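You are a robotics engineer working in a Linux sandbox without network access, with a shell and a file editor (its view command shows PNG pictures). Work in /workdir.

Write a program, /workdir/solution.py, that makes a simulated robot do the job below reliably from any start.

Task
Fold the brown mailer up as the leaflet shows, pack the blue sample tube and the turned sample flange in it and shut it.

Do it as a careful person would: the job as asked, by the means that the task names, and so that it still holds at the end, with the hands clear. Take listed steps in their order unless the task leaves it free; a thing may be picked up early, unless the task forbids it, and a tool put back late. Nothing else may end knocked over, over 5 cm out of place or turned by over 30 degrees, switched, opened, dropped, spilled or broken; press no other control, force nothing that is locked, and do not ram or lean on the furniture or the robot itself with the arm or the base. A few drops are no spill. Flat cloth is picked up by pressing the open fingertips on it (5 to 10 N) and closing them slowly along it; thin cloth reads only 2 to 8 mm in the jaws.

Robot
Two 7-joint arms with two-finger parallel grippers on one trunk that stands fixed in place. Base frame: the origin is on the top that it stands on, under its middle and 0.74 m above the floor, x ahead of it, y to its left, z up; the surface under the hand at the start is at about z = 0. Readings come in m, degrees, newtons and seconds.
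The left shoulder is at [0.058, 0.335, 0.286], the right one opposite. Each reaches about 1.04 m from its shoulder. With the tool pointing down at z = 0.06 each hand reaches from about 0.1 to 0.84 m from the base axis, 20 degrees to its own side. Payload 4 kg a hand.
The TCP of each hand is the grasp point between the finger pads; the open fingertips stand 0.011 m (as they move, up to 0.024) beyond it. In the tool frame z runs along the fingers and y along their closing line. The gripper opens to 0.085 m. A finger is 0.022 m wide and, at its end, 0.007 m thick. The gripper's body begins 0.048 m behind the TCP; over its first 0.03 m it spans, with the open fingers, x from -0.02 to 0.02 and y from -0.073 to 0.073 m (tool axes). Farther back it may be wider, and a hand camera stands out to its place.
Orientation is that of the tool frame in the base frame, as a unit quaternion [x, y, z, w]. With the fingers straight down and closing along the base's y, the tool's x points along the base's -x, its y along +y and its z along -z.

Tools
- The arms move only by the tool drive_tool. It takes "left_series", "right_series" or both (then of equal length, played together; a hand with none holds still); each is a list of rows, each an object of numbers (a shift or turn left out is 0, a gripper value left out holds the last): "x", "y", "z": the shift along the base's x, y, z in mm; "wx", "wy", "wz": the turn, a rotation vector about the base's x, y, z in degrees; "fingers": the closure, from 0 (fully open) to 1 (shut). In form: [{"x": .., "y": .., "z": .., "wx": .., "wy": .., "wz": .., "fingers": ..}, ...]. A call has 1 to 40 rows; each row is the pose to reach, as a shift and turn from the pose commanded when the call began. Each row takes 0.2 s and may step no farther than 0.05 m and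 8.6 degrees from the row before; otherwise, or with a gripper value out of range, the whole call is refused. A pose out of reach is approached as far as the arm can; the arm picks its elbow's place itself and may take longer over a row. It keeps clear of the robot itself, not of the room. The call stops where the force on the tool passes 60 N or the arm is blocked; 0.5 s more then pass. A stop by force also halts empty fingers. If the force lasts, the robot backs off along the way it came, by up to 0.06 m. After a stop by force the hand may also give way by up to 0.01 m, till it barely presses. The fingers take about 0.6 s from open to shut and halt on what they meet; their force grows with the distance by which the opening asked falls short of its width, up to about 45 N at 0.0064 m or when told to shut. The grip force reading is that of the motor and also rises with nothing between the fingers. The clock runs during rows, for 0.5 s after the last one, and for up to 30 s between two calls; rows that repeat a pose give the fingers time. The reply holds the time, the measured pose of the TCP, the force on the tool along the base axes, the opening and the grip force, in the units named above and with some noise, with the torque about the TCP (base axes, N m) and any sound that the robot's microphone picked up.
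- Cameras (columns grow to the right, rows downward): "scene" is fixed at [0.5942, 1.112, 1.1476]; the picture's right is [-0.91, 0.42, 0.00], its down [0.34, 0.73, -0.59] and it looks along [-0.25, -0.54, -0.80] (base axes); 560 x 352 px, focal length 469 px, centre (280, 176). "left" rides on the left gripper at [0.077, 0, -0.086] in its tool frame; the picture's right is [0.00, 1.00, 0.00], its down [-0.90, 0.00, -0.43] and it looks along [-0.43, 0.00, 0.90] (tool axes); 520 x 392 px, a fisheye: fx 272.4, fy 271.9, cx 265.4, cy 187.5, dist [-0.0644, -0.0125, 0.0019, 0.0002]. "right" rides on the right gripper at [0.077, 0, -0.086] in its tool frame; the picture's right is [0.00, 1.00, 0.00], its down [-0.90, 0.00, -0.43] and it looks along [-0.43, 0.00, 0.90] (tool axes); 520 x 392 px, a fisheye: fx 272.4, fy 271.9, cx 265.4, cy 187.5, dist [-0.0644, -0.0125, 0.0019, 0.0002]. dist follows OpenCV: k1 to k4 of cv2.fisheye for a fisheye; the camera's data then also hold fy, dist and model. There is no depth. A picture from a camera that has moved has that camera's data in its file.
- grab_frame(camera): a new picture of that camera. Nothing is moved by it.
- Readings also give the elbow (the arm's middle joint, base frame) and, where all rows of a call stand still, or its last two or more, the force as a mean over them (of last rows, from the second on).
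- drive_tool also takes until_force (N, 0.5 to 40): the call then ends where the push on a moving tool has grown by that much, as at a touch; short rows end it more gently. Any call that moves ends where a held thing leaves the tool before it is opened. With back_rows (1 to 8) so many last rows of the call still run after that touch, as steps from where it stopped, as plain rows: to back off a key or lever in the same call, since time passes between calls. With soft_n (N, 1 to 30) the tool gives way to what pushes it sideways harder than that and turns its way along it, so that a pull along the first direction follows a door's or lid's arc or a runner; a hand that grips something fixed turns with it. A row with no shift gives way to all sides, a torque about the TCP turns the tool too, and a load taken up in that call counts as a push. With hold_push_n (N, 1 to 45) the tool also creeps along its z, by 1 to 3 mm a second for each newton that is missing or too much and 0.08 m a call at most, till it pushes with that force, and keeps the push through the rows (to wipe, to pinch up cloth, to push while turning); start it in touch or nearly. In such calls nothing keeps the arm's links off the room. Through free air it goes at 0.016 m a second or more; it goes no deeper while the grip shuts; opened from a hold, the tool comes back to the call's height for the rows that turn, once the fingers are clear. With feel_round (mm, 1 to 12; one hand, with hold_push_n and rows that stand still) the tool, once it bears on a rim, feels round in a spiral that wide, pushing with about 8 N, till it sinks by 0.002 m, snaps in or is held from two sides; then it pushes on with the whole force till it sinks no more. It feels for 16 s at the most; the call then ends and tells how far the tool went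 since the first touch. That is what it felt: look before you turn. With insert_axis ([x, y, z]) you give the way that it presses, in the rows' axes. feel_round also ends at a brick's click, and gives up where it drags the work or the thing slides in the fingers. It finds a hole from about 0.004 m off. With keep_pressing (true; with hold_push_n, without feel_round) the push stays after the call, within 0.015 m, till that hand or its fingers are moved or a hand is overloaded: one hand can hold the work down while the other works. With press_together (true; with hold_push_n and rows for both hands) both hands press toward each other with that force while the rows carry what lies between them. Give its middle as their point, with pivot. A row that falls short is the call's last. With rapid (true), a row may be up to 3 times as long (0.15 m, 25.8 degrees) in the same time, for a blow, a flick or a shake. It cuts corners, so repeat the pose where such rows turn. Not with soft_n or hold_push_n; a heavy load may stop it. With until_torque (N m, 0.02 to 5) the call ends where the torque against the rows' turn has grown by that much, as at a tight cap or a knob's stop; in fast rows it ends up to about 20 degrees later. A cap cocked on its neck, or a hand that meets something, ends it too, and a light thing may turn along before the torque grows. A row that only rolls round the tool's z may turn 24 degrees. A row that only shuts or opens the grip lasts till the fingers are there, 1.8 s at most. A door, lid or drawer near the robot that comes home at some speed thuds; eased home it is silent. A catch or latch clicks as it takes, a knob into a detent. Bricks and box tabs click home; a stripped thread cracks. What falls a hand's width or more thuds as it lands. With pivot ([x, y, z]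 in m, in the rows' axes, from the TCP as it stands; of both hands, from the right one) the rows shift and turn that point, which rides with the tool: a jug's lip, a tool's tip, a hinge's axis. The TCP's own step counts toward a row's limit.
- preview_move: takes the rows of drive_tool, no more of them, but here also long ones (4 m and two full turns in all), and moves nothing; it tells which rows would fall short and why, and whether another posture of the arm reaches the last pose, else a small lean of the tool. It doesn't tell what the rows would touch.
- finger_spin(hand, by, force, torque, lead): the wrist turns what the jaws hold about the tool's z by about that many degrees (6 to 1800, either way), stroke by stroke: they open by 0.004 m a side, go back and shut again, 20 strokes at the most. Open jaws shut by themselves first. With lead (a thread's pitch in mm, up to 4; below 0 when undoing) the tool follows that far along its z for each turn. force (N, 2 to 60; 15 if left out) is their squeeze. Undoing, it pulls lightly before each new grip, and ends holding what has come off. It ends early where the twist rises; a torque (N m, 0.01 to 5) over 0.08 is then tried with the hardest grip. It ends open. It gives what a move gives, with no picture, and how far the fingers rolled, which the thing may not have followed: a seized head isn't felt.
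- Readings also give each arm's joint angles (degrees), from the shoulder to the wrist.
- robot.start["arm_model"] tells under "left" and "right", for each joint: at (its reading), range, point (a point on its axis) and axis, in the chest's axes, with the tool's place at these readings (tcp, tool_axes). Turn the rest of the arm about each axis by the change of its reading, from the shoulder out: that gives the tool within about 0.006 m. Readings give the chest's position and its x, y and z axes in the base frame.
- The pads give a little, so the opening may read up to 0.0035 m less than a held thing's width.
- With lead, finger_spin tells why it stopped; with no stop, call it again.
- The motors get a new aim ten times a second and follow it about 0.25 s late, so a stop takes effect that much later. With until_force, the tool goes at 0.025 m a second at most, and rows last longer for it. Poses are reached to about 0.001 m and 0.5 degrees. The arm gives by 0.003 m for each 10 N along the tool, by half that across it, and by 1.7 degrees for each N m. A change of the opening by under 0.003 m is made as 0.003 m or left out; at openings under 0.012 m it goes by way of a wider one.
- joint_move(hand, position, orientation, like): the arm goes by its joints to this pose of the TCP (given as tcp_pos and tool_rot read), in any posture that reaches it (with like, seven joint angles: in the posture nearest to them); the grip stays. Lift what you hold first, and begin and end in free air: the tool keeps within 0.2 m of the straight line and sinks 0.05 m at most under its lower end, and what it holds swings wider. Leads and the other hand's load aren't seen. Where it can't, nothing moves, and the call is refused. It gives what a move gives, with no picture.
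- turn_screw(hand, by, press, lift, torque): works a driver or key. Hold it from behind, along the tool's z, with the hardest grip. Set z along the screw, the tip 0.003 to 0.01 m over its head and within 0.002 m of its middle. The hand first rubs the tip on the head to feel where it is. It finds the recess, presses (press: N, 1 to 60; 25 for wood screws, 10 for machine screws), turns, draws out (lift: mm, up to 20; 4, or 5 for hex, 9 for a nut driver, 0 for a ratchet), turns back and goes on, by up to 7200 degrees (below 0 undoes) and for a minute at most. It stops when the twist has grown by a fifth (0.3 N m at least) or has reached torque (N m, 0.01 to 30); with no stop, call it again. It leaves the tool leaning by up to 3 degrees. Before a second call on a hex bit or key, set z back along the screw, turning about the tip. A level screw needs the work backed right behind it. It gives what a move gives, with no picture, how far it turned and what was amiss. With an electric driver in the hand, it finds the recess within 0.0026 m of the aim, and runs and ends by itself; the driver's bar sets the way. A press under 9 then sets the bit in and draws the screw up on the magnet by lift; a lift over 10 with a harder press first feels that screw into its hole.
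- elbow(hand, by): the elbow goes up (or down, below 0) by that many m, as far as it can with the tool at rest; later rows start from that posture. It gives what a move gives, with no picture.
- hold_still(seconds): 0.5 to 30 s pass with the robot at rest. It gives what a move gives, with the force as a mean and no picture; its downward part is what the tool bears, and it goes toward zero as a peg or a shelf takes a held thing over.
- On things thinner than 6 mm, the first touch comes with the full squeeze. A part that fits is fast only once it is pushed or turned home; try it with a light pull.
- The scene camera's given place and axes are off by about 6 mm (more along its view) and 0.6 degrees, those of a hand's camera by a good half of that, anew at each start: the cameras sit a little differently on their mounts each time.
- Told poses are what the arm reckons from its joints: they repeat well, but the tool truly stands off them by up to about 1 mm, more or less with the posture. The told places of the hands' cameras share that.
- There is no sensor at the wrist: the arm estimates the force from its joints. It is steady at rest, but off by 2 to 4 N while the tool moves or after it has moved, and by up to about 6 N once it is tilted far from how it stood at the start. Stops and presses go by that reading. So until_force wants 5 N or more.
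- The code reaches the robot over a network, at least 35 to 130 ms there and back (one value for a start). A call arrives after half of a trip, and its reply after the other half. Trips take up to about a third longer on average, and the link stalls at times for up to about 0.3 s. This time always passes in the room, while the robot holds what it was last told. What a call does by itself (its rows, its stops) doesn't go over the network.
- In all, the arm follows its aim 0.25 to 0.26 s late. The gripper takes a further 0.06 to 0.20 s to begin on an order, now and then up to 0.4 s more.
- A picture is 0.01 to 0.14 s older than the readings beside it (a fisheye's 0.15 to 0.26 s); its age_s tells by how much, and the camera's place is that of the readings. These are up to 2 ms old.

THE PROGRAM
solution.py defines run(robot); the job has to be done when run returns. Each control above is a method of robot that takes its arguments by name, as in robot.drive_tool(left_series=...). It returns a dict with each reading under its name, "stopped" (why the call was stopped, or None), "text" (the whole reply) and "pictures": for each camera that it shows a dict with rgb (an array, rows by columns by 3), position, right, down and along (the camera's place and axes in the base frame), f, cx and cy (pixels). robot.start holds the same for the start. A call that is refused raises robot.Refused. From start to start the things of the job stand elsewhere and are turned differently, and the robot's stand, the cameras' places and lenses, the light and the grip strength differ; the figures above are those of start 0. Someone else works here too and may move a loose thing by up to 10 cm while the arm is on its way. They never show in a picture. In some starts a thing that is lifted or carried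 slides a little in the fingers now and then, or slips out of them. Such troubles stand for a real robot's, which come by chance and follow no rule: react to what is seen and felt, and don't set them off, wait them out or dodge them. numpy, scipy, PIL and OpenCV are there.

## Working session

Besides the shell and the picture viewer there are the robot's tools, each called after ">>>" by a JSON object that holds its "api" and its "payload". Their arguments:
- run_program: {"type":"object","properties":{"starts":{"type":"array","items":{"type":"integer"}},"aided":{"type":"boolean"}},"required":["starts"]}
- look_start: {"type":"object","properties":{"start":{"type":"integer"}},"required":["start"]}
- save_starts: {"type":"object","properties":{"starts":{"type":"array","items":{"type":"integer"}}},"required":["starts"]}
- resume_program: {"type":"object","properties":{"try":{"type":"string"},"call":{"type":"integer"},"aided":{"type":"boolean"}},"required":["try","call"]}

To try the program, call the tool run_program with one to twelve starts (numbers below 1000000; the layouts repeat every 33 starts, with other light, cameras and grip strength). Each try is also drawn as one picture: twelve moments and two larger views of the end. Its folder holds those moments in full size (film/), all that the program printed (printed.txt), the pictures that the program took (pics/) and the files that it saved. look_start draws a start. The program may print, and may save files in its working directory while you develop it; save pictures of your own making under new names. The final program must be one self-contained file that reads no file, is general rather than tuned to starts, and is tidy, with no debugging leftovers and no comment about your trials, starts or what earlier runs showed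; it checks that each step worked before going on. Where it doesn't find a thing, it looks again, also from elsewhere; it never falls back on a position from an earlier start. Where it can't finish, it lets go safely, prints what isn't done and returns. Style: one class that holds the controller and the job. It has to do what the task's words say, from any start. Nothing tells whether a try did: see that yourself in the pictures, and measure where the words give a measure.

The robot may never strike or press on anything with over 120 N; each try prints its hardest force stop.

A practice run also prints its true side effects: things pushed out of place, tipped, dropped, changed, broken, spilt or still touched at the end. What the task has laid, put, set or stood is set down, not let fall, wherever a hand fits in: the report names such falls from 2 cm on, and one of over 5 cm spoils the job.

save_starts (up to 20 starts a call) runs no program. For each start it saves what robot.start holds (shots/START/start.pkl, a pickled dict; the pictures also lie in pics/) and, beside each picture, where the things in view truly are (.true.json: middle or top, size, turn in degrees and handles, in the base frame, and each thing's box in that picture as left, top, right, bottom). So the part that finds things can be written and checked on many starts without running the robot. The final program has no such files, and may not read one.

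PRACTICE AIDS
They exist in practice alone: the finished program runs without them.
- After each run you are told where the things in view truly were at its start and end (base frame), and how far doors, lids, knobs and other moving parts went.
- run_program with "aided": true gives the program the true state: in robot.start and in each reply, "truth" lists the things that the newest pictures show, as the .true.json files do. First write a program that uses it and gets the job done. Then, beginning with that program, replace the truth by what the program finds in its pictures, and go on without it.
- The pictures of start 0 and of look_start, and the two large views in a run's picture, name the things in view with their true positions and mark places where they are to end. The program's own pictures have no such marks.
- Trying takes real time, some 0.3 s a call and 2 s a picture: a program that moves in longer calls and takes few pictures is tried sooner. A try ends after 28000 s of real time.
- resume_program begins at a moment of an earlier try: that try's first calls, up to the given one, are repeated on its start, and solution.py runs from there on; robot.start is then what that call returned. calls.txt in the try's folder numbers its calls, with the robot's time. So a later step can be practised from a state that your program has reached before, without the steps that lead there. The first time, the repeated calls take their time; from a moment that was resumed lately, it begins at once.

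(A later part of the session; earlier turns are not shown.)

>>> {"api": "run_program", "payload": {"starts": [35,36,37,42,44,45,46,50], "aided": true}}

```text
start 35: the program ran to its end; ended at 1535 s after 843 calls; force stops 0; side effects: none; picture: runs/070_start35/film.png
truly, at the start (base frame, m): brown mailer middle [0.199, 0.087, 0.002], turned 173.0 degrees; blue sample tube middle [0.227, 0.312, 0.01], turned 176.0 degrees; brown mailer inside top [0.198, 0.083, 0.003], turned 173.0 degrees; turned sample flange middle [0.067, -0.211, 0.009], turned -105.0 degrees; tape measure middle [0.54, 0.61, 0.033], turned -120.0 degrees; brown mailer left back ear middle [0.314, -0.016, 0.002], turned to 0.0 degrees (shut 90.0, open 0.0); brown mailer left wall top middle [0.368, 0.068, 0.002], turned to 0.0 degrees (shut 90.0, open 0.0); brown mailer left inner wall middle [0.402, 0.064, 0.002], turned to 0.0 degrees (shut 90.0, open 0.0); leaflet middle [0.585, 0.046, 0.133], turned -90.0 degrees; brown mailer left outer wall middle [0.333, 0.072, 0.002], turned to -0.0 degrees (shut 90.0, open 0.0); brown mailer left lid wing middle [0.293, -0.105, 0.002], turned to 0.0 degrees (shut 90.0, open 0.0); brown mailer left front ear middle [0.334, 0.162, 0.002], turned to -0.0 degrees (shut 90.0, open 0.0); brown mailer back wall middle [0.188, -0.003, 0.002], turned to -0.0 degrees (shut 90.0, open 0.0); brown mailer lid middle [0.178, -0.091, 0.002], turned to -0.0 degrees (shut 90.0, open 0.0); brown mailer front wall middle [0.209, 0.177, 0.002], turned to 0.0 degrees (shut 90.0, open 0.0); brown mailer tuck flap middle [0.168, -0.176, 0.002], turned to -0.0 degrees (shut 90.0, open 0.0)
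truly, at the end (base frame, m): brown mailer left wall top middle [0.298, 0.21, 0.065], turned to 88.2 degrees (shut 90.0, open 0.0); brown mailer left lid wing middle [0.301, 0.202, 0.039], turned to 89.1 degrees (shut 90.0, open 0.0); brown mailer lid middle [0.318, 0.111, 0.062], turned to 91.3 degrees (shut 90.0, open 0.0); brown mailer left inner wall middle [0.299, 0.206, 0.034], turned to 91.1 degrees (shut 90.0, open 0.0); brown mailer left outer wall middle [0.298, 0.213, 0.033], turned to 89.6 degrees (shut 90.0, open 0.0); brown mailer back wall middle [0.375, 0.122, 0.033], turned to 91.0 degrees (shut 90.0, open 0.0); brown mailer tuck flap middle [0.262, 0.1, 0.032], turned to 88.2 degrees (shut 90.0, open 0.0); brown mailer front wall middle [0.259, 0.1, 0.033], turned to 89.3 degrees (shut 90.0, open 0.0); brown mailer right wall top middle [0.336, 0.013, 0.065], turned to 90.9 degrees (shut 90.0, open 0.0); brown mailer right lid wing middle [0.336, 0.021, 0.039], turned to 89.0 degrees (shut 90.0, open 0.0); brown mailer right outer wall middle [0.337, 0.009, 0.033], turned to 89.6 degrees (shut 90.0, open 0.0); brown mailer right inner wall middle [0.336, 0.016, 0.033], turned to 88.5 degrees (shut 90.0, open 0.0); leaflet middle [0.585, 0.046, 0.133], turned -90.0 degrees
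truly, parts that move: brown mailer left back ear turns from 90 (shut) to 0 (open) degrees: 0 at the start, -39 to 143.7 on the way, 89.5 at the end; brown mailer left wall top turns from 90 (shut) to 0 (open) degrees: 0 at the start, -0.1 to 96.9 on the way, 88.2 at the end; brown mailer left inner wall turns from 90 (shut) to 0 (open) degrees: 0 at the start, 0 to 108.6 on the way, 91.1 at the end; brown mailer left outer wall turns from 90 (shut) to 0 (open) degrees: -0 at the start, -0 to 90.7 on the way, 89.6 at the end; brown mailer left lid wing turns from 90 (shut) to 0 (open) degrees: 0 at the start, 0 to 147.2 on the way, 89.1 at the end; brown mailer left front ear turns from 90 (shut) to 0 (open) degrees: -0 at the start, -34.1 to 144.6 on the way, 89.5 at the end; brown mailer back wall turns from 90 (shut) to 0 (open) degrees: -0 at the start, -0.1 to 149.6 on the way, 91 at the end; brown mailer lid turns from 90 (shut) to 0 (open) degrees: -0 at the start, -63.6 to 91.4 on the way, 91.3 at the end

start 36: the program ran to its end; ended at 1584 s after 850 calls; force stops 0; side effects: none; picture: runs/070_start36/film.png
truly, at the start (base frame, m): brown mailer middle [0.212, -0.092, 0.002], turned 136.0 degrees; blue sample tube middle [0.319, 0.095, 0.01], turned -171.0 degrees; brown mailer inside top [0.209, -0.095, 0.003], turned 136.0 degrees; turned sample flange middle [0.089, -0.595, 0.009], turned 84.0 degrees; brown mailer left front ear middle [0.365, -0.115, 0.002], turned to -0.0 degrees (shut 90.0, open 0.0); brown mailer front wall middle [0.275, -0.027, 0.002], turned to 0.0 degrees (shut 90.0, open 0.0); brown mailer left outer wall middle [0.31, -0.186, 0.002], turned to -0.0 degrees (shut 90.0, open 0.0); brown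 mailer left wall top middle [0.335, -0.21, 0.002], turned to 0.0 degrees (shut 90.0, open 0.0); brown mailer left inner wall middle [0.36, -0.233, 0.002], turned to 0.0 degrees (shut 90.0, open 0.0); brown mailer right front ear middle [0.183, 0.06, 0.002], turned to -0.0 degrees (shut 90.0, open 0.0); brown mailer left back ear middle [0.242, -0.244, 0.002], turned to 0.0 degrees (shut 90.0, open 0.0); brown mailer back wall middle [0.149, -0.158, 0.002], turned to -0.0 degrees (shut 90.0, open 0.0); brown mailer right outer wall middle [0.115, 0.001, 0.002], turned to -0.0 degrees (shut 90.0, open 0.0); brown mailer right wall top middle [0.09, 0.025, 0.002], turned to 0.0 degrees (shut 90.0, open 0.0); leaflet middle [0.544, -0.367, 0.133], turned -89.0 degrees; brown mailer right back ear middle [0.059, -0.069, 0.002], turned to 0.0 degrees (shut 90.0, open 0.0)
truly, at the end (base frame, m): brown mailer left wall top middle [0.45, -0.11, 0.065], turned to 86.3 degrees (shut 90.0, open 0.0); brown mailer left lid wing middle [0.446, -0.102, 0.039], turned to 89.1 degrees (shut 90.0, open 0.0); brown mailer left inner wall middle [0.448, -0.106, 0.034], turned to 93.0 degrees (shut 90.0, open 0.0); brown mailer left outer wall middle [0.451, -0.113, 0.033], turned to 89.6 degrees (shut 90.0, open 0.0); brown mailer lid middle [0.415, -0.016, 0.062], turned to 91.1 degrees (shut 90.0, open 0.0); brown mailer back wall middle [0.36, -0.035, 0.033], turned to 91.1 degrees (shut 90.0, open 0.0); brown mailer tuck flap middle [0.468, 0.004, 0.032], turned to 88.5 degrees (shut 90.0, open 0.0); brown mailer front wall middle [0.471, 0.005, 0.033], turned to 89.2 degrees (shut 90.0, open 0.0); brown mailer right wall top middle [0.381, 0.079, 0.064], turned to 93.1 degrees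 (shut 90.0, open 0.0); brown mailer right inner wall middle [0.382, 0.075, 0.033], turned to 86.3 degrees (shut 90.0, open 0.0); brown mailer right outer wall middle [0.38, 0.082, 0.033], turned to 89.6 degrees (shut 90.0, open 0.0); leaflet middle [0.544, -0.367, 0.133], turned -89.0 degrees; tape measure middle [0.54, 0.31, 0.033], turned -120.0 degrees
truly, parts that move: brown mailer left front ear turns from 90 (shut) to 0 (open) degrees: -0 at the start, -27.9 to 143.7 on the way, 89.5 at the end; brown mailer front wall turns from 90 (shut) to 0 (open) degrees: 0 at the start, 0 to 146.9 on the way, 89.2 at the end; brown mailer left outer wall turns from 90 (shut) to 0 (open) degrees: -0 at the start, -0.1 to 90.8 on the way, 89.6 at the end; brown mailer left wall top turns from 90 (shut) to 0 (open) degrees: 0 at the start, 0 to 95.2 on the way, 86.3 at the end; brown mailer left inner wall turns from 90 (shut) to 0 (open) degrees: 0 at the start, 0 to 109.6 on the way, 93 at the end; brown mailer right front ear turns from 90 (shut) to 0 (open) degrees: -0 at the start, -27.9 to 147.3 on the way, 89.5 at the end; brown mailer left back ear turns from 90 (shut) to 0 (open) degrees: 0 at the start, -43.2 to 142.1 on the way, 89.5 at the end; brown mailer back wall turns from 90 (shut) to 0 (open) degrees: -0 at the start, -0.1 to 150.6 on the way, 91.1 at the end
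The front wall is not folded yet.

start 37: the program ran to its end; ended at 2150 s after 1224 calls; force stops 0; side effects: none; picture: runs/070_start37/film.png
truly, at the start (base frame, m): brown mailer middle [0.251, 0.201, 0.002], turned 120.0 degrees; blue sample tube middle [0.213, 0.524, 0.01], turned 81.0 degrees; brown mailer inside top [0.248, 0.199, 0.003], turned 120.0 degrees; turned sample flange middle [0.041, -0.167, 0.009], turned 124.0 degrees; brown mailer left inner wall middle [0.352, 0.024, 0.002], turned to 0.0 degrees (shut 90.0, open 0.0); brown mailer left wall top middle [0.335, 0.053, 0.002], turned to 0.0 degrees (shut 90.0, open 0.0); brown mailer left outer wall middle [0.318, 0.084, 0.002], turned to -0.0 degrees (shut 90.0, open 0.0); brown mailer left front ear middle [0.391, 0.136, 0.002], turned to -0.0 degrees (shut 90.0, open 0.0); leaflet middle [0.519, 0.226, 0.133], turned -81.0 degrees; brown mailer left back ear middle [0.236, 0.047, 0.002], turned to 0.0 degrees (shut 90.0, open 0.0); tape measure middle [0.54, 0.71, 0.033], turned -120.0 degrees; brown mailer front wall middle [0.329, 0.246, 0.002], turned to 0.0 degrees (shut 90.0, open 0.0); brown mailer left lid wing middle [0.152, 0.011, 0.002], turned to 0.0 degrees (shut 90.0, open 0.0); brown mailer back wall middle [0.172, 0.156, 0.002], turned to -0.0 degrees (shut 90.0, open 0.0); brown mailer right front ear middle [0.266, 0.355, 0.002], turned to -0.0 degrees (shut 90.0, open 0.0); brown mailer lid middle [0.095, 0.112, 0.002], turned to -0.0 degrees (shut 90.0, open 0.0)
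truly, at the end (base frame, m): brown mailer middle [0.507, -0.388, 0.002], turned 125.0 degrees; blue sample tube middle [0.492, -0.359, 0.013], turned 90.0 degrees; brown mailer tuck flap middle [0.554, -0.355, 0.126], turned to 58.3 degrees (shut 90.0, open 0.0); brown mailer right lid wing middle [0.455, -0.311, 0.082], turned to 88.1 degrees (shut 90.0, open 0.0); brown mailer right wall top middle [0.449, -0.306, 0.064], turned to 92.3 degrees (shut 90.0, open 0.0); brown mailer lid middle [0.495, -0.396, 0.1], turned to 51.6 degrees (shut 90.0, open 0.0); brown mailer right outer wall middle [0.448, -0.303, 0.033], turned to 89.6 degrees (shut 90.0, open 0.0); brown mailer left lid wing middle [0.561, -0.464, 0.082], turned to 88.1 degrees (shut 90.0, open 0.0); brown mailer right inner wall middle [0.452, -0.309, 0.033], turned to 87.1 degrees (shut 90.0, open 0.0); brown mailer front wall middle [0.555, -0.354, 0.033], turned to 90.7 degrees (shut 90.0, open 0.0); brown mailer left wall top middle [0.564, -0.47, 0.065], turned to 88.6 degrees (shut 90.0, open 0.0); brown mailer left outer wall middle [0.566, -0.473, 0.033], turned to 89.6 degrees (shut 90.0, open 0.0); brown mailer back wall middle [0.458, -0.422, 0.033], turned to 90.0 degrees (shut 90.0, open 0.0)
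truly, parts that move: brown mailer left inner wall turns from 90 (shut) to 0 (open) degrees: 0 at the start, 0 to 108.3 on the way, 90.8 at the end; brown mailer left wall top turns from 90 (shut) to 0 (open) degrees: 0 at the start, 0 to 96.8 on the way, 88.6 at the end; brown mailer left outer wall turns from 90 (shut) to 0 (open) degrees: -0 at the start, -0 to 90.6 on the way, 89.6 at the end; brown mailer left front ear turns from 90 (shut) to 0 (open) degrees: -0 at the start, -40.6 to 144.8 on the way, 89.5 at the end; brown mailer left back ear turns from 90 (shut) to 0 (open) degrees: 0 at the start, -38.8 to 141.9 on the way, 89.5 at the end; brown mailer front wall turns from 90 (shut) to 0 (open) degrees: 0 at the start, 0 to 150 on the way, 90.7 at the end; brown mailer left lid wing turns from 90 (shut) to 0 (open) degrees: 0 at the start, 0 to 143.1 on the way, 88.1 at the end; brown mailer back wall turns from 90 (shut) to 0 (open) degrees: -0 at the start, -0.1 to 149.5 on the way, 90 at the end
The front wall is not folded yet.
The lid is not folded yet.
The lid is not folded yet.
The lid is not folded yet.
The lid is not folded yet.
The lid is not folded yet.
The lid is not folded yet.
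The lid is not folded yet.

start 42: the program ran to its end; ended at 1598 s after 930 calls; force stops 0; side effects: none; picture: runs/070_start42/film.png
truly, at the start (base frame, m): brown mailer middle [0.264, 0.391, 0.002], turned -161.0 degrees; blue sample tube middle [0.615, 0.447, 0.01], turned -124.0 degrees; brown mailer inside top [0.266, 0.387, 0.003], turned -161.0 degrees; turned sample flange middle [0.08, 0.128, 0.009], turned -170.0 degrees; leaflet middle [0.474, 0.02, 0.133], turned -149.0 degrees; brown mailer left front ear middle [0.354, 0.517, 0.002], turned to -0.0 degrees (shut 90.0, open 0.0); brown mailer tuck flap middle [0.351, 0.141, 0.002], turned to -0.0 degrees (shut 90.0, open 0.0); brown mailer left inner wall middle [0.457, 0.458, 0.002], turned to 0.0 degrees (shut 90.0, open 0.0); brown mailer left wall top middle [0.425, 0.447, 0.002], turned to 0.0 degrees (shut 90.0, open 0.0); brown mailer left outer wall middle [0.392, 0.435, 0.002], turned to -0.0 degrees (shut 90.0, open 0.0); brown mailer lid middle [0.323, 0.222, 0.002], turned to -0.0 degrees (shut 90.0, open 0.0); brown mailer right lid wing middle [0.214, 0.183, 0.002], turned to 0.0 degrees (shut 90.0, open 0.0); brown mailer front wall middle [0.235, 0.477, 0.002], turned to 0.0 degrees (shut 90.0, open 0.0); brown mailer left lid wing middle [0.432, 0.259, 0.002], turned to 0.0 degrees (shut 90.0, open 0.0); brown mailer left back ear middle [0.413, 0.348, 0.002], turned to 0.0 degrees (shut 90.0, open 0.0); brown mailer back wall middle [0.294, 0.306, 0.002], turned to -0.0 degrees (shut 90.0, open 0.0)
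truly, at the end (base frame, m): brown mailer front wall middle [0.46, 0.319, 0.033], turned to 89.2 degrees (shut 90.0, open 0.0); brown mailer tuck flap middle [0.458, 0.321, 0.032], turned to 88.1 degrees (shut 90.0, open 0.0); brown mailer left wall top middle [0.345, 0.302, 0.065], turned to 87.6 degrees (shut 90.0, open 0.0); brown mailer lid middle [0.423, 0.365, 0.062], turned to 91.4 degrees (shut 90.0, open 0.0); brown mailer left lid wing middle [0.351, 0.307, 0.039], turned to 89.1 degrees (shut 90.0, open 0.0); brown mailer left inner wall middle [0.348, 0.304, 0.034], turned to 91.8 degrees (shut 90.0, open 0.0); brown mailer left outer wall middle [0.343, 0.3, 0.033], turned to 89.6 degrees (shut 90.0, open 0.0); brown mailer back wall middle [0.386, 0.41, 0.033], turned to 90.9 degrees (shut 90.0, open 0.0); brown mailer right wall top middle [0.501, 0.428, 0.065], turned to 90.4 degrees (shut 90.0, open 0.0); brown mailer right lid wing middle [0.494, 0.424, 0.039], turned to 89.0 degrees (shut 90.0, open 0.0); brown mailer right inner wall middle [0.498, 0.425, 0.033], turned to 88.9 degrees (shut 90.0, open 0.0); brown mailer right outer wall middle [0.504, 0.43, 0.033], turned to 89.6 degrees (shut 90.0, open 0.0); leaflet middle [0.474, 0.02, 0.133], turned -149.0 degrees
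truly, parts that move: brown mailer left front ear turns from 90 (shut) to 0 (open) degrees: -0 at the start, -46.9 to 145.9 on the way, 89.5 at the end; brown mailer tuck flap turns from 90 (shut) to 0 (open) degrees: -0 at the start, -32.7 to 106.2 on the way, 88.1 at the end; brown mailer left inner wall turns from 90 (shut) to 0 (open) degrees: 0 at the start, 0 to 109.7 on the way, 91.8 at the end; brown mailer left wall top turns from 90 (shut) to 0 (open) degrees: 0 at the start, 0 to 98.2 on the way, 87.6 at the end; brown mailer left outer wall turns from 90 (shut) to 0 (open) degrees: -0 at the start, -0.1 to 90.5 on the way, 89.6 at the end; brown mailer lid turns from 90 (shut) to 0 (open) degrees: -0 at the start, -63.2 to 91.4 on the way, 91.4 at the end; brown mailer right lid wing turns from 90 (shut) to 0 (open) degrees: 0 at the start, 0 to 145.7 on the way, 89 at the end; brown mailer front wall turns from 90 (shut) to 0 (open) degrees: 0 at the start, 0 to 151.7 on the way, 89.2 at the end
The lid is not folded yet.

start 44: the program ran to its end; ended at 1797 s after 1050 calls; force stops 2, the hardest at 60 N; side effects: none; picture: runs/070_start44/film.png
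truly, at the start (base frame, m): brown mailer middle [0.065, 0.161, 0.002], turned 24.0 degrees; blue sample tube middle [0.272, 0.438, 0.01], turned -35.0 degrees; brown mailer inside top [0.063, 0.165, 0.003], turned 24.0 degrees; turned sample flange middle [0.22, -0.124, 0.009], turned 162.0 degrees; tape measure middle [0.49, 0.66, 0.033], turned -120.0 degrees; leaflet middle [0.481, 0.181, 0.133], turned -84.0 degrees; brown mailer right front ear middle [0.216, 0.132, 0.002], turned to -0.0 degrees (shut 90.0, open 0.0); brown mailer right inner wall middle [0.251, 0.245, 0.002], turned to 0.0 degrees (shut 90.0, open 0.0); brown mailer right wall top middle [0.219, 0.231, 0.002], turned to 0.0 degrees (shut 90.0, open 0.0); brown mailer right outer wall middle [0.188, 0.217, 0.002], turned to -0.0 degrees (shut 90.0, open 0.0); brown mailer front wall middle [0.102, 0.079, 0.002], turned to 0.0 degrees (shut 90.0, open 0.0)
truly, at the end (base frame, m): brown mailer left wall top middle [0.334, -0.045, 0.065], turned to 88.0 degrees (shut 90.0, open 0.0); brown mailer right wall top middle [0.259, -0.231, 0.065], turned to 90.4 degrees (shut 90.0, open 0.0); brown mailer left lid wing middle [0.332, -0.053, 0.039], turned to 89.0 degrees (shut 90.0, open 0.0); brown mailer left outer wall middle [0.335, -0.042, 0.033], turned to 89.6 degrees (shut 90.0, open 0.0); brown mailer left inner wall middle [0.333, -0.049, 0.034], turned to 91.4 degrees (shut 90.0, open 0.0); brown mailer right lid wing middle [0.262, -0.224, 0.039], turned to 89.0 degrees (shut 90.0, open 0.0); brown mailer lid middle [0.297, -0.138, 0.062], turned to 90.9 degrees (shut 90.0, open 0.0); brown mailer right outer wall middle [0.258, -0.234, 0.033], turned to 89.6 degrees (shut 90.0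, open 0.0); brown mailer right inner wall middle [0.26, -0.227, 0.033], turned to 88.9 degrees (shut 90.0, open 0.0); brown mailer front wall middle [0.241, -0.116, 0.033], turned to 89.2 degrees (shut 90.0, open 0.0); brown mailer tuck flap middle [0.244, -0.117, 0.032], turned to 88.7 degrees (shut 90.0, open 0.0); brown mailer back wall middle [0.351, -0.16, 0.033], turned to 91.1 degrees (shut 90.0, open 0.0); leaflet middle [0.481, 0.181, 0.133], turned -84.0 degrees
truly, parts that move: brown mailer right front ear turns from 90 (shut) to 0 (open) degrees: -0 at the start, -22.6 to 144.3 on the way, 89.5 at the end; brown mailer right inner wall turns from 90 (shut) to 0 (open) degrees: 0 at the start, -0.1 to 109.6 on the way, 88.9 at the end; brown mailer right wall top turns from 90 (shut) to 0 (open) degrees: 0 at the start, 0 to 99.2 on the way, 90.4 at the end; brown mailer right outer wall turns from 90 (shut) to 0 (open) degrees: -0 at the start, -0.1 to 90.4 on the way, 89.6 at the end; brown mailer front wall turns from 90 (shut) to 0 (open) degrees: 0 at the start, 0 to 144.5 on the way, 89.2 at the end; brown mailer right lid wing turns from 90 (shut) to 0 (open) degrees: 0 at the start, 0 to 144.1 on the way, 89 at the end; brown mailer right back ear turns from 90 (shut) to 0 (open) degrees: 0 at the start, -27.9 to 142.1 on the way, 89.5 at the end; brown mailer left front ear turns from 90 (shut) to 0 (open) degrees: -0 at the start, -22.6 to 144.1 on the way, 89.5 at the end
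The back wall is not folded yet.
The back wall is not folded yet.

start 45: the program ran to its end; ended at 759 s after 408 calls; force stops 1, the hardest at 60 N; side effects: none; picture: runs/070_start45/film.png
truly, at the start (base frame, m): brown mailer middle [0.289, 0.352, 0.002], turned -103.0 degrees; blue sample tube middle [0.587, 0.62, 0.01], turned -20.0 degrees; brown mailer inside top [0.293, 0.351, 0.003], turned -103.0 degrees; turned sample flange middle [0.036, 0.189, 0.009], turned -125.0 degrees; brown mailer left lid wing middle [0.49, 0.425, 0.002], turned to 0.0 degrees (shut 90.0, open 0.0); brown mailer left back ear middle [0.404, 0.455, 0.002], turned to 0.0 degrees (shut 90.0, open 0.0); brown mailer left wall top middle [0.326, 0.518, 0.002], turned to 0.0 degrees (shut 90.0, open 0.0); brown mailer left inner wall middle [0.334, 0.551, 0.002], turned to 0.0 degrees (shut 90.0, open 0.0); brown mailer left outer wall middle [0.319, 0.484, 0.002], turned to -0.0 degrees (shut 90.0, open 0.0); leaflet middle [0.603, 0.093, 0.133], turned -130.0 degrees; brown mailer lid middle [0.464, 0.312, 0.002], turned to -0.0 degrees (shut 90.0, open 0.0); brown mailer back wall middle [0.377, 0.332, 0.002], turned to -0.0 degrees (shut 90.0, open 0.0); brown mailer right back ear middle [0.348, 0.209, 0.002], turned to 0.0 degrees (shut 90.0, open 0.0); brown mailer tuck flap middle [0.547, 0.294, 0.002], turned to -0.0 degrees (shut 90.0, open 0.0); brown mailer right lid wing middle [0.439, 0.2, 0.002], turned to 0.0 degrees (shut 90.0, open 0.0); brown mailer right inner wall middle [0.244, 0.153, 0.002], turned to 0.0 degrees (shut 90.0, open 0.0)
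truly, at the end (base frame, m): brown mailer middle [0.318, 0.355, 0.002], turned 89.0 degrees; blue sample tube middle [0.587, 0.62, 0.01], turned -20.0 degrees; brown mailer inside top [0.314, 0.355, 0.003], turned 89.0 degrees; turned sample flange middle [0.036, 0.189, 0.009], turned -125.0 degrees; brown mailer left inner wall middle [0.316, 0.192, 0.081], turned to 18.2 degrees (shut 90.0, open 0.0); brown mailer left front ear middle [0.354, 0.252, 0.035], turned to 85.0 degrees (shut 90.0, open 0.0); brown mailer front wall middle [0.382, 0.354, 0.033], turned to 82.5 degrees (shut 90.0, open 0.0); brown mailer left wall top middle [0.316, 0.205, 0.049], turned to 4.1 degrees (shut 90.0, open 0.0); brown mailer left back ear middle [0.266, 0.253, 0.04], turned to 83.7 degrees (shut 90.0, open 0.0); brown mailer left outer wall middle [0.316, 0.23, 0.024], turned to 45.6 degrees (shut 90.0, open 0.0); brown mailer lid middle [0.192, 0.357, 0.1], turned to -13.5 degrees (shut 90.0, open 0.0); brown mailer left lid wing middle [0.189, 0.242, 0.101], turned to 0.4 degrees (shut 90.0, open 0.0); brown mailer back wall middle [0.245, 0.356, 0.029], turned to 61.9 degrees (shut 90.0, open 0.0); brown mailer right front ear middle [0.357, 0.456, 0.035], turned to 86.2 degrees (shut 90.0, open 0.0); brown mailer tuck flap middle [0.135, 0.358, 0.164], turned to 0.8 degrees (shut 90.0, open 0.0); brown mailer right back ear middle [0.27, 0.458, 0.04], turned to 84.8 degrees (shut 90.0, open 0.0)
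truly, parts that move: brown mailer left lid wing turns from 90 (shut) to 0 (open) degrees: 0 at the start, 0 to 0.5 on the way, 0.4 at the end; brown mailer left back ear turns from 90 (shut) to 0 (open) degrees: 0 at the start, -0.4 to 142.3 on the way, 83.7 at the end; brown mailer left wall top turns from 90 (shut) to 0 (open) degrees: 0 at the start, -0.3 to 16.5 on the way, 4.1 at the end; brown mailer left inner wall turns from 90 (shut) to 0 (open) degrees: 0 at the start, -0.2 to 42.9 on the way, 18.2 at the end; brown mailer left outer wall turns from 90 (shut) to 0 (open) degrees: -0 at the start, -0 to 83.4 on the way, 45.6 at the end; brown mailer lid turns from 90 (shut) to 0 (open) degrees: -0 at the start, -28.6 to 7.8 on the way, -13.5 at the end; brown mailer back wall turns from 90 (shut) to 0 (open) degrees: -0 at the start, -0 to 131.7 on the way, 61.9 at the end; brown mailer right back ear turns from 90 (shut) to 0 (open) degrees: 0 at the start, -0.6 to 144.5 on the way, 84.8 at the end

start 46: the program ran to its end; ended at 1764 s after 1004 calls; force stops 0; side effects: none; picture: runs/070_start46/film.png
truly, at the start (base frame, m): brown mailer middle [0.119, 0.164, 0.002], turned 21.0 degrees; blue sample tube middle [0.281, 0.425, 0.01], turned 76.0 degrees; brown mailer inside top [0.118, 0.168, 0.003], turned 21.0 degrees; turned sample flange middle [0.003, -0.095, 0.009], turned 21.0 degrees; tape measure middle [0.49, 0.76, 0.033], turned -120.0 degrees; leaflet middle [0.528, 0.255, 0.133], turned -91.0 degrees; brown mailer right front ear middle [0.269, 0.125, 0.002], turned to -0.0 degrees (shut 90.0, open 0.0); brown mailer right inner wall middle [0.31, 0.236, 0.002], turned to 0.0 degrees (shut 90.0,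 open 0.0); brown mailer right wall top middle [0.278, 0.224, 0.002], turned to 0.0 degrees (shut 90.0, open 0.0); brown mailer right outer wall middle [0.246, 0.212, 0.002], turned to -0.0 degrees (shut 90.0, open 0.0); brown mailer front wall middle [0.151, 0.079, 0.002], turned to 0.0 degrees (shut 90.0, open 0.0); brown mailer right back ear middle [0.206, 0.292, 0.002], turned to 0.0 degrees (shut 90.0, open 0.0)
truly, at the end (base frame, m): brown mailer lid middle [0.293, -0.125, 0.062], turned to 90.9 degrees (shut 90.0, open 0.0); brown mailer left wall top middle [0.33, -0.032, 0.065], turned to 88.8 degrees (shut 90.0, open 0.0); brown mailer right wall top middle [0.255, -0.218, 0.065], turned to 89.1 degrees (shut 90.0, open 0.0); brown mailer back wall middle [0.347, -0.147, 0.033], turned to 91.2 degrees (shut 90.0, open 0.0); brown mailer left lid wing middle [0.327, -0.04, 0.039], turned to 89.0 degrees (shut 90.0, open 0.0); brown mailer right lid wing middle [0.259, -0.211, 0.039], turned to 89.0 degrees (shut 90.0, open 0.0); brown mailer left front ear middle [0.299, -0.02, 0.032], turned to 89.5 degrees (shut 90.0, open 0.0); brown mailer left inner wall middle [0.328, -0.036, 0.034], turned to 90.5 degrees (shut 90.0, open 0.0); brown mailer left outer wall middle [0.331, -0.029, 0.033], turned to 89.6 degrees (shut 90.0, open 0.0); brown mailer right inner wall middle [0.257, -0.215, 0.034], turned to 90.2 degrees (shut 90.0, open 0.0); brown mailer right outer wall middle [0.254, -0.221, 0.033], turned to 89.6 degrees (shut 90.0, open 0.0); brown mailer front wall middle [0.237, -0.103, 0.033], turned to 89.2 degrees (shut 90.0, open 0.0); brown mailer tuck flap middle [0.24, -0.104, 0.032], turned to 88.7 degrees (shut 90.0, open 0.0); leaflet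 middle [0.528, 0.255, 0.133], turned -91.0 degrees
truly, parts that move: brown mailer right front ear turns from 90 (shut) to 0 (open) degrees: -0 at the start, -40.8 to 145.2 on the way, 89.5 at the end; brown mailer right inner wall turns from 90 (shut) to 0 (open) degrees: 0 at the start, 0 to 109.6 on the way, 90.2 at the end; brown mailer right wall top turns from 90 (shut) to 0 (open) degrees: 0 at the start, -0.1 to 99.4 on the way, 89.1 at the end; brown mailer right outer wall turns from 90 (shut) to 0 (open) degrees: -0 at the start, -0.1 to 90.4 on the way, 89.6 at the end; brown mailer front wall turns from 90 (shut) to 0 (open) degrees: 0 at the start, 0 to 150.1 on the way, 89.2 at the end; brown mailer right back ear turns from 90 (shut) to 0 (open) degrees: 0 at the start, -30.3 to 141.9 on the way, 89.5 at the end; brown mailer right lid wing turns from 90 (shut) to 0 (open) degrees: 0 at the start, 0 to 148 on the way, 89 at the end; brown mailer back wall turns from 90 (shut) to 0 (open) degrees: -0 at the start, -0 to 147.6 on the way, 91.2 at the end

start 50: the program ran to its end; ended at 1579 s after 910 calls; force stops 1, the hardest at 60 N; side effects: none; picture: runs/070_start50/film.png
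truly, at the start (base frame, m): brown mailer middle [0.184, -0.016, 0.002], turned -19.0 degrees; blue sample tube middle [0.191, 0.369, 0.01], turned -133.0 degrees; brown mailer inside top [0.185, -0.012, 0.003], turned -19.0 degrees; turned sample flange middle [0.009, -0.243, 0.009], turned 75.0 degrees; leaflet middle [0.554, -0.062, 0.133], turned -101.0 degrees; brown mailer right lid wing middle [0.352, 0.116, 0.002], turned to 0.0 degrees (shut 90.0, open 0.0); brown mailer right inner wall middle [0.376, -0.084, 0.002], turned to 0.0 degrees (shut 90.0, open 0.0); brown mailer right wall top middle [0.344, -0.072, 0.002], turned to 0.0 degrees (shut 90.0, open 0.0); brown mailer right outer wall middle [0.311, -0.061, 0.002], turned to -0.0 degrees (shut 90.0, open 0.0); brown mailer right front ear middle [0.273, -0.142, 0.002], turned to -0.0 degrees (shut 90.0, open 0.0); brown mailer tuck flap middle [0.271, 0.234, 0.002], turned to -0.0 degrees (shut 90.0, open 0.0); brown mailer right back ear middle [0.332, 0.026, 0.002], turned to 0.0 degrees (shut 90.0, open 0.0); brown mailer lid middle [0.243, 0.153, 0.002], turned to -0.0 degrees (shut 90.0, open 0.0); brown mailer back wall middle [0.214, 0.069, 0.002], turned to -0.0 degrees (shut 90.0, open 0.0); brown mailer front wall middle [0.154, -0.101, 0.002], turned to 0.0 degrees (shut 90.0, open 0.0); brown mailer left lid wing middle [0.134, 0.192, 0.002], turned to 0.0 degrees (shut 90.0, open 0.0)
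truly, at the end (base frame, m): brown mailer front wall middle [0.455, 0.276, 0.033], turned to 89.3 degrees (shut 90.0, open 0.0); brown mailer tuck flap middle [0.453, 0.279, 0.032], turned to 88.4 degrees (shut 90.0, open 0.0); brown mailer left wall top middle [0.339, 0.26, 0.065], turned to 85.6 degrees (shut 90.0, open 0.0); brown mailer lid middle [0.418, 0.323, 0.062], turned to 91.2 degrees (shut 90.0, open 0.0); brown mailer left lid wing middle [0.345, 0.266, 0.039], turned to 89.1 degrees (shut 90.0, open 0.0); brown mailer left inner wall middle [0.342, 0.263, 0.034], turned to 93.8 degrees (shut 90.0, open 0.0); brown mailer left outer wall middle [0.337, 0.258, 0.033], turned to 89.6 degrees (shut 90.0, open 0.0); brown mailer back wall middle [0.382, 0.368, 0.033], turned to 91.1 degrees (shut 90.0, open 0.0); brown mailer right wall top middle [0.496, 0.385, 0.065], turned to 90.6 degrees (shut 90.0, open 0.0); brown mailer right lid wing middle [0.49, 0.381, 0.039], turned to 89.0 degrees (shut 90.0, open 0.0); brown mailer right inner wall middle [0.493, 0.383, 0.033], turned to 88.7 degrees (shut 90.0, open 0.0); brown mailer right outer wall middle [0.499, 0.387, 0.033], turned to 89.6 degrees (shut 90.0, open 0.0); leaflet middle [0.554, -0.062, 0.133], turned -101.0 degrees; tape measure middle [0.54, 0.61, 0.033], turned -120.0 degrees
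truly, parts that move: brown mailer right lid wing turns from 90 (shut) to 0 (open) degrees: 0 at the start, 0 to 145.9 on the way, 89 at the end; brown mailer right inner wall turns from 90 (shut) to 0 (open) degrees: 0 at the start, 0 to 108.9 on the way, 88.7 at the end; brown mailer right wall top turns from 90 (shut) to 0 (open) degrees: 0 at the start, 0 to 99.1 on the way, 90.6 at the end; brown mailer right outer wall turns from 90 (shut) to 0 (open) degrees: -0 at the start, -0 to 90.5 on the way, 89.6 at the end; brown mailer right front ear turns from 90 (shut) to 0 (open) degrees: -0 at the start, -30.4 to 144.5 on the way, 89.5 at the end; brown mailer tuck flap turns from 90 (shut) to 0 (open) degrees: -0 at the start, -33.6 to 109.9 on the way, 88.4 at the end; brown mailer right back ear turns from 90 (shut) to 0 (open) degrees: 0 at the start, -41.6 to 144 on the way, 89.5 at the end; brown mailer lid turns from 90 (shut) to 0 (open) degrees: -0 at the start, -63.3 to 91.2 on the way, 91.2 at the end
```

```bash
cd /workdir; cat > tr.sh <<'E'
#!/bin/bash
# tr.sh run : troubles of all starts
for d in runs/$1_start*; do echo "== ${d#*start}"; grep -E "TROUBLE|FAILED|CRASH|stopped" $d/steps.txt | sed -E 's/\(the readings.*//; s/the force on the tool passed its limit at//' | cut -c1-${2:-130} | awk '{k=$3$4$5$6$7; if(k!=p) print; p=k}'; done
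E
cat > st.sh <<'E'
#!/bin/bash
# st.sh folder from to : steps without key traces
awk -v a=$2 -v b=$3 '$1>=a && $1<=b' $1/steps.txt | grep -v "^[0-9]* t[0-9]*       " | sed -E 's/\(the readings.*//' | cut -c1-${4:-135}
E
cat > ks.sh <<'E'
#!/bin/bash
# ks.sh folder from to : key traces
awk -v a=$2 -v b=$3 '$1>=a && $1<=b' $1/steps.txt | tr -s ' ' | cut -d' ' -f1,3- | cut -c1-${4:-125}
E
bash tr.sh 070; bash st.sh runs/070_start45 100 410; bash st.sh runs/070_start37 800 1000
```

```text
== 35
766 t1406 TROUBLE the right hand met something on its way None
== 36
== 37
737 t1303    !! stopped in row 1 (left hand): the force on the tool changed by as much as was asked; the commanded pose now lies o
737 t1303 TROUBLE the left hand does not get down round the tube stopped in row 1 (left hand): the force on the tool changed by as
751 t1336 TROUBLE the tube is not where it was None
898 t1583    !! stopped in row 2 (right hand): the force on the tool changed by as much as was asked; the commanded pose now lies 
898 t1583 TROUBLE the right hand lands on something stopped in row 2 (right hand): the force on the tool changed by as much as was
910 t1605    !! stopped in row 2 (right hand): the force on the tool changed by as much as was asked; the commanded pose now lies 
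910 t1605 TROUBLE the right hand lands on something stopped in row 2 (right hand): the force on the tool changed by as much as was
966 t1701    !! stopped in row 2 (right hand): the force on the tool changed by as much as was asked; the commanded pose now lies 
966 t1701 TROUBLE the right hand lands on something stopped in row 2 (right hand): the force on the tool changed by as much as was
976 t1717    !! stopped in row 2 (right hand): the force on the tool changed by as much as was asked; the commanded pose now lies 
976 t1717 TROUBLE the right hand lands on something stopped in row 2 (right hand): the force on the tool changed by as much as was
1032 t1813    !! stopped in row 2 (right hand): the force on the tool changed by as much as was asked; the commanded pose now lies
1032 t1813 TROUBLE the right hand lands on something stopped in row 2 (right hand): the force on the tool changed by as much as wa
1042 t1830    !! stopped in row 2 (right hand): the force on the tool changed by as much as was asked; the commanded pose now lies
1042 t1830 TROUBLE the right hand lands on something stopped in row 2 (right hand): the force on the tool changed by as much as wa
1096 t1932    !! stopped in row 2 (right hand): the force on the tool changed by as much as was asked; the commanded pose now lies
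1096 t1932 TROUBLE the right hand lands on something stopped in row 2 (right hand): the force on the tool changed by as much as wa
1109 t1956    !! stopped in row 2 (right hand): the force on the tool changed by as much as was asked; the commanded pose now lies
1109 t1956 TROUBLE the right hand lands on something stopped in row 2 (right hand): the force on the tool changed by as much as wa
1165 t2058    !! stopped in row 2 (right hand): the force on the tool changed by as much as was asked; the commanded pose now lies
1165 t2058 TROUBLE the right hand lands on something stopped in row 2 (right hand): the force on the tool changed by as much as wa
1175 t2073    !! stopped in row 2 (right hand): the force on the tool changed by as much as was asked; the commanded pose now lies
1175 t2073 TROUBLE the right hand lands on something stopped in row 2 (right hand): the force on the tool changed by as much as wa
1223 t2148 FAILED the lid does not stay folded [0.507 -0.388 0.002 125.0 t0] f=91 b=90 lid=52 tuck=58 fe-=90 fe+=90 be-=90 be+=90 
== 42
== 44
335 t599    !! stopped in row 3 (right hand):  60 N 
335 t599 TROUBLE the left hand was stopped in a fold stopped in row 3 (right hand):  60 N 
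392 t689    !! stopped in row 3 (right hand):  60 N 
392 t689 TROUBLE the left hand was stopped in a fold stopped in row 3 (right hand):  60 N 
== 45
191 t364    !! stopped in row 3 (left hand):  60 N 
191 t364 TROUBLE the right hand was stopped in a fold stopped in row 3 (left hand):  60 N 
203 t387 TROUBLE no free way for the left hand None
407 t756 FAILED there is no way to lead the mailer to where the next fold can be done [0.318 0.355 0.002 89.0 t0] f=82 b=62 lid=-1
== 46
== 50
475 t846    !! stopped in row 2 (left hand):  60 N 
475 t846 TROUBLE the right hand was stopped in a fold stopped in row 2 (left hand):  60 N 
817 t1434 TROUBLE the mailer is not where it was None
121 t240   at -1,0,0  | err 0,1,0  sh0.99 v33-35
121 t240 HANDLE right [ 0.296  0.334 -2.969] slack 0.022 k 0,314,30 hold 0,166,3 -97,0,-26 26,0,-97
153 t293   at 0,-1,0 tuck=34 | err 0,1,0  sh0.98 v38-41
153 t293 BACK WALL right [ 0.296  0.334 -2.968] slack 0.020 k 0,282,69 hold -35,-25,3 0,-95,-31 0,31,-95
191 t364    !! stopped in row 3 (left hand): the force on the tool passed its limit at 60 N 
191 t364 TROUBLE the right hand was stopped in a fold stopped in row 3 (left hand): the force on the tool passed its limit at 60 N 
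202 t379   at 0,-20,-2 b=69 lid=-12 tuck=1 | err -1,1,0 tuck=87/1 sh0.88 v44-47
202 t379 lead [ 0.316  0.357 -4.712]
203 t387 TROUBLE no free way for the left hand None
210 t400   at 1,-1,0 b=63 | err -1,-1,0 tuck=88/1 sh0.80 v48-50
210 t400 lead [ 0.316  0.357 -4.712]
225 t428   at -1,1,0  | err -1,-1,0 tuck=89/1 sh0.85 v52-54
225 t428 FRONT EAR+ left [ 0.316  0.355 -4.717] slack 0.030 k 158,-127,69 hold -30,-60,34 -97,1,-26 26,3,-97
262 t496   at 2,0,0 fe+=86 | err -1,-1,0 tuck=86/1 sh0.84 v57-63
262 t496 FRONT EAR- right [ 0.317  0.356 -4.721] slack 0.030 k -160,-126,69 hold 30,-60,34 100,0,0 0,3,-100
291 t551   at 1,-1,-1 fe-=85 | err -1,0,0 tuck=86/1 sh0.82 v66-69
291 t551 BACK EAR+ left [ 0.318  0.356 -4.724] slack 0.026 k 177,113,45 hold -55,-5,3 50,87,0 0,0,-100
327 t616   at 1,0,0 be+=85 | err -1,0,0 tuck=85/1 sh0.81 v72-75
327 t616 BACK EAR- right [ 0.318  0.356 -4.724] slack 0.024 k -178,112,45 hold 35,-5,3 -48,-84,-26 13,22,-97
362 t682   at 1,0,0 be-=84 | err -1,-1,0 tuck=85/1 sh0.82 v78-81
362 t682 SIDE WALL- right [ 0.319  0.356 -4.724] slack 0.019 k -258,-2,30 hold 45,-5,3 97,0,-26 -26,0,-97
407 t756   at -5,1,0 f=82 o-=46 t-=4 i-=18 | err -1,-1,0 tuck=85/1 sh0.83 v84-87
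407 t756 FAILED there is no way to lead the mailer to where the next fold can be done [0.318 0.355 0.002 89.0 t0] f=82 b=62 lid=-14 fe-
804 t1427   refind flange [ 0.545 -0.328  0.885] err 0,1,0
810 t1437   at -1,1,0  | err -1,-2,0  sh0.95 v148-150
810 t1437 LID right [ 0.514 -0.32   2.454] slack 0.024 k 0,123,209 hold 103,-8,62 94,0,-34 -34,0,-94
851 t1502   at -8,19,-7 lid=51 w+=88 | err 1,-1,0  sh0.91 v153-156
851 t1502 LID right [ 0.508 -0.339  2.335] slack 0.015 k 0,2,209 hold 103,-8,62 94,0,-34 -34,0,-94
890 t1564   at -4,7,3 tuck=49 w-=88 | err 1,-1,0  sh0.94 v159-162
890 t1564 lead [ 0.479 -0.301  2.443]
898 t1583    !! stopped in row 2 (right hand): the force on the tool changed by as much as was asked; the commanded pose now lies on th
898 t1583 TROUBLE the right hand lands on something stopped in row 2 (right hand): the force on the tool changed by as much as was aske
905 t1593   at 0,3,0 lid=56 | err -1,-1,0 f=98/91 sh0.91 v164-166
905 t1593 lead [ 0.479 -0.301  2.443]
910 t1605    !! stopped in row 2 (right hand): the force on the tool changed by as much as was asked; the commanded pose now lies on th
910 t1605 TROUBLE the right hand lands on something stopped in row 2 (right hand): the force on the tool changed by as much as was aske
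919 t1619   at 1,1,-1  | err 0,-1,0 f=101/91 sh0.93 v168-170
919 t1619 LID right [ 0.504 -0.346  2.382] slack 0.021 k 0,-4,206 hold 103,-8,62 94,0,-34 -34,0,-94
959 t1682   at -4,6,2  | err 1,-2,0 f=95/91 sh0.94 v173-176
959 t1682 lead [ 0.479 -0.301  2.443]
966 t1701    !! stopped in row 2 (right hand): the force on the tool changed by as much as was asked; the commanded pose now lies on th
966 t1701 TROUBLE the right hand lands on something stopped in row 2 (right hand): the force on the tool changed by as much as was aske
972 t1710   at -1,1,0  | err 0,1,0 f=97/91 sh0.93 v178-180
972 t1710 lead [ 0.479 -0.301  2.443]
976 t1717    !! stopped in row 2 (right hand): the force on the tool changed by as much as was asked; the commanded pose now lies on th
976 t1717 TROUBLE the right hand lands on something stopped in row 2 (right hand): the force on the tool changed by as much as was aske
983 t1728   at 0,-1,-1  | err 0,-2,0 f=97/91 sh0.94 v182-184
983 t1728 LID right [ 0.505 -0.352  2.388] slack 0.021 k 0,-5,205 hold 103,-8,62 94,0,-34 -34,0,-94
```

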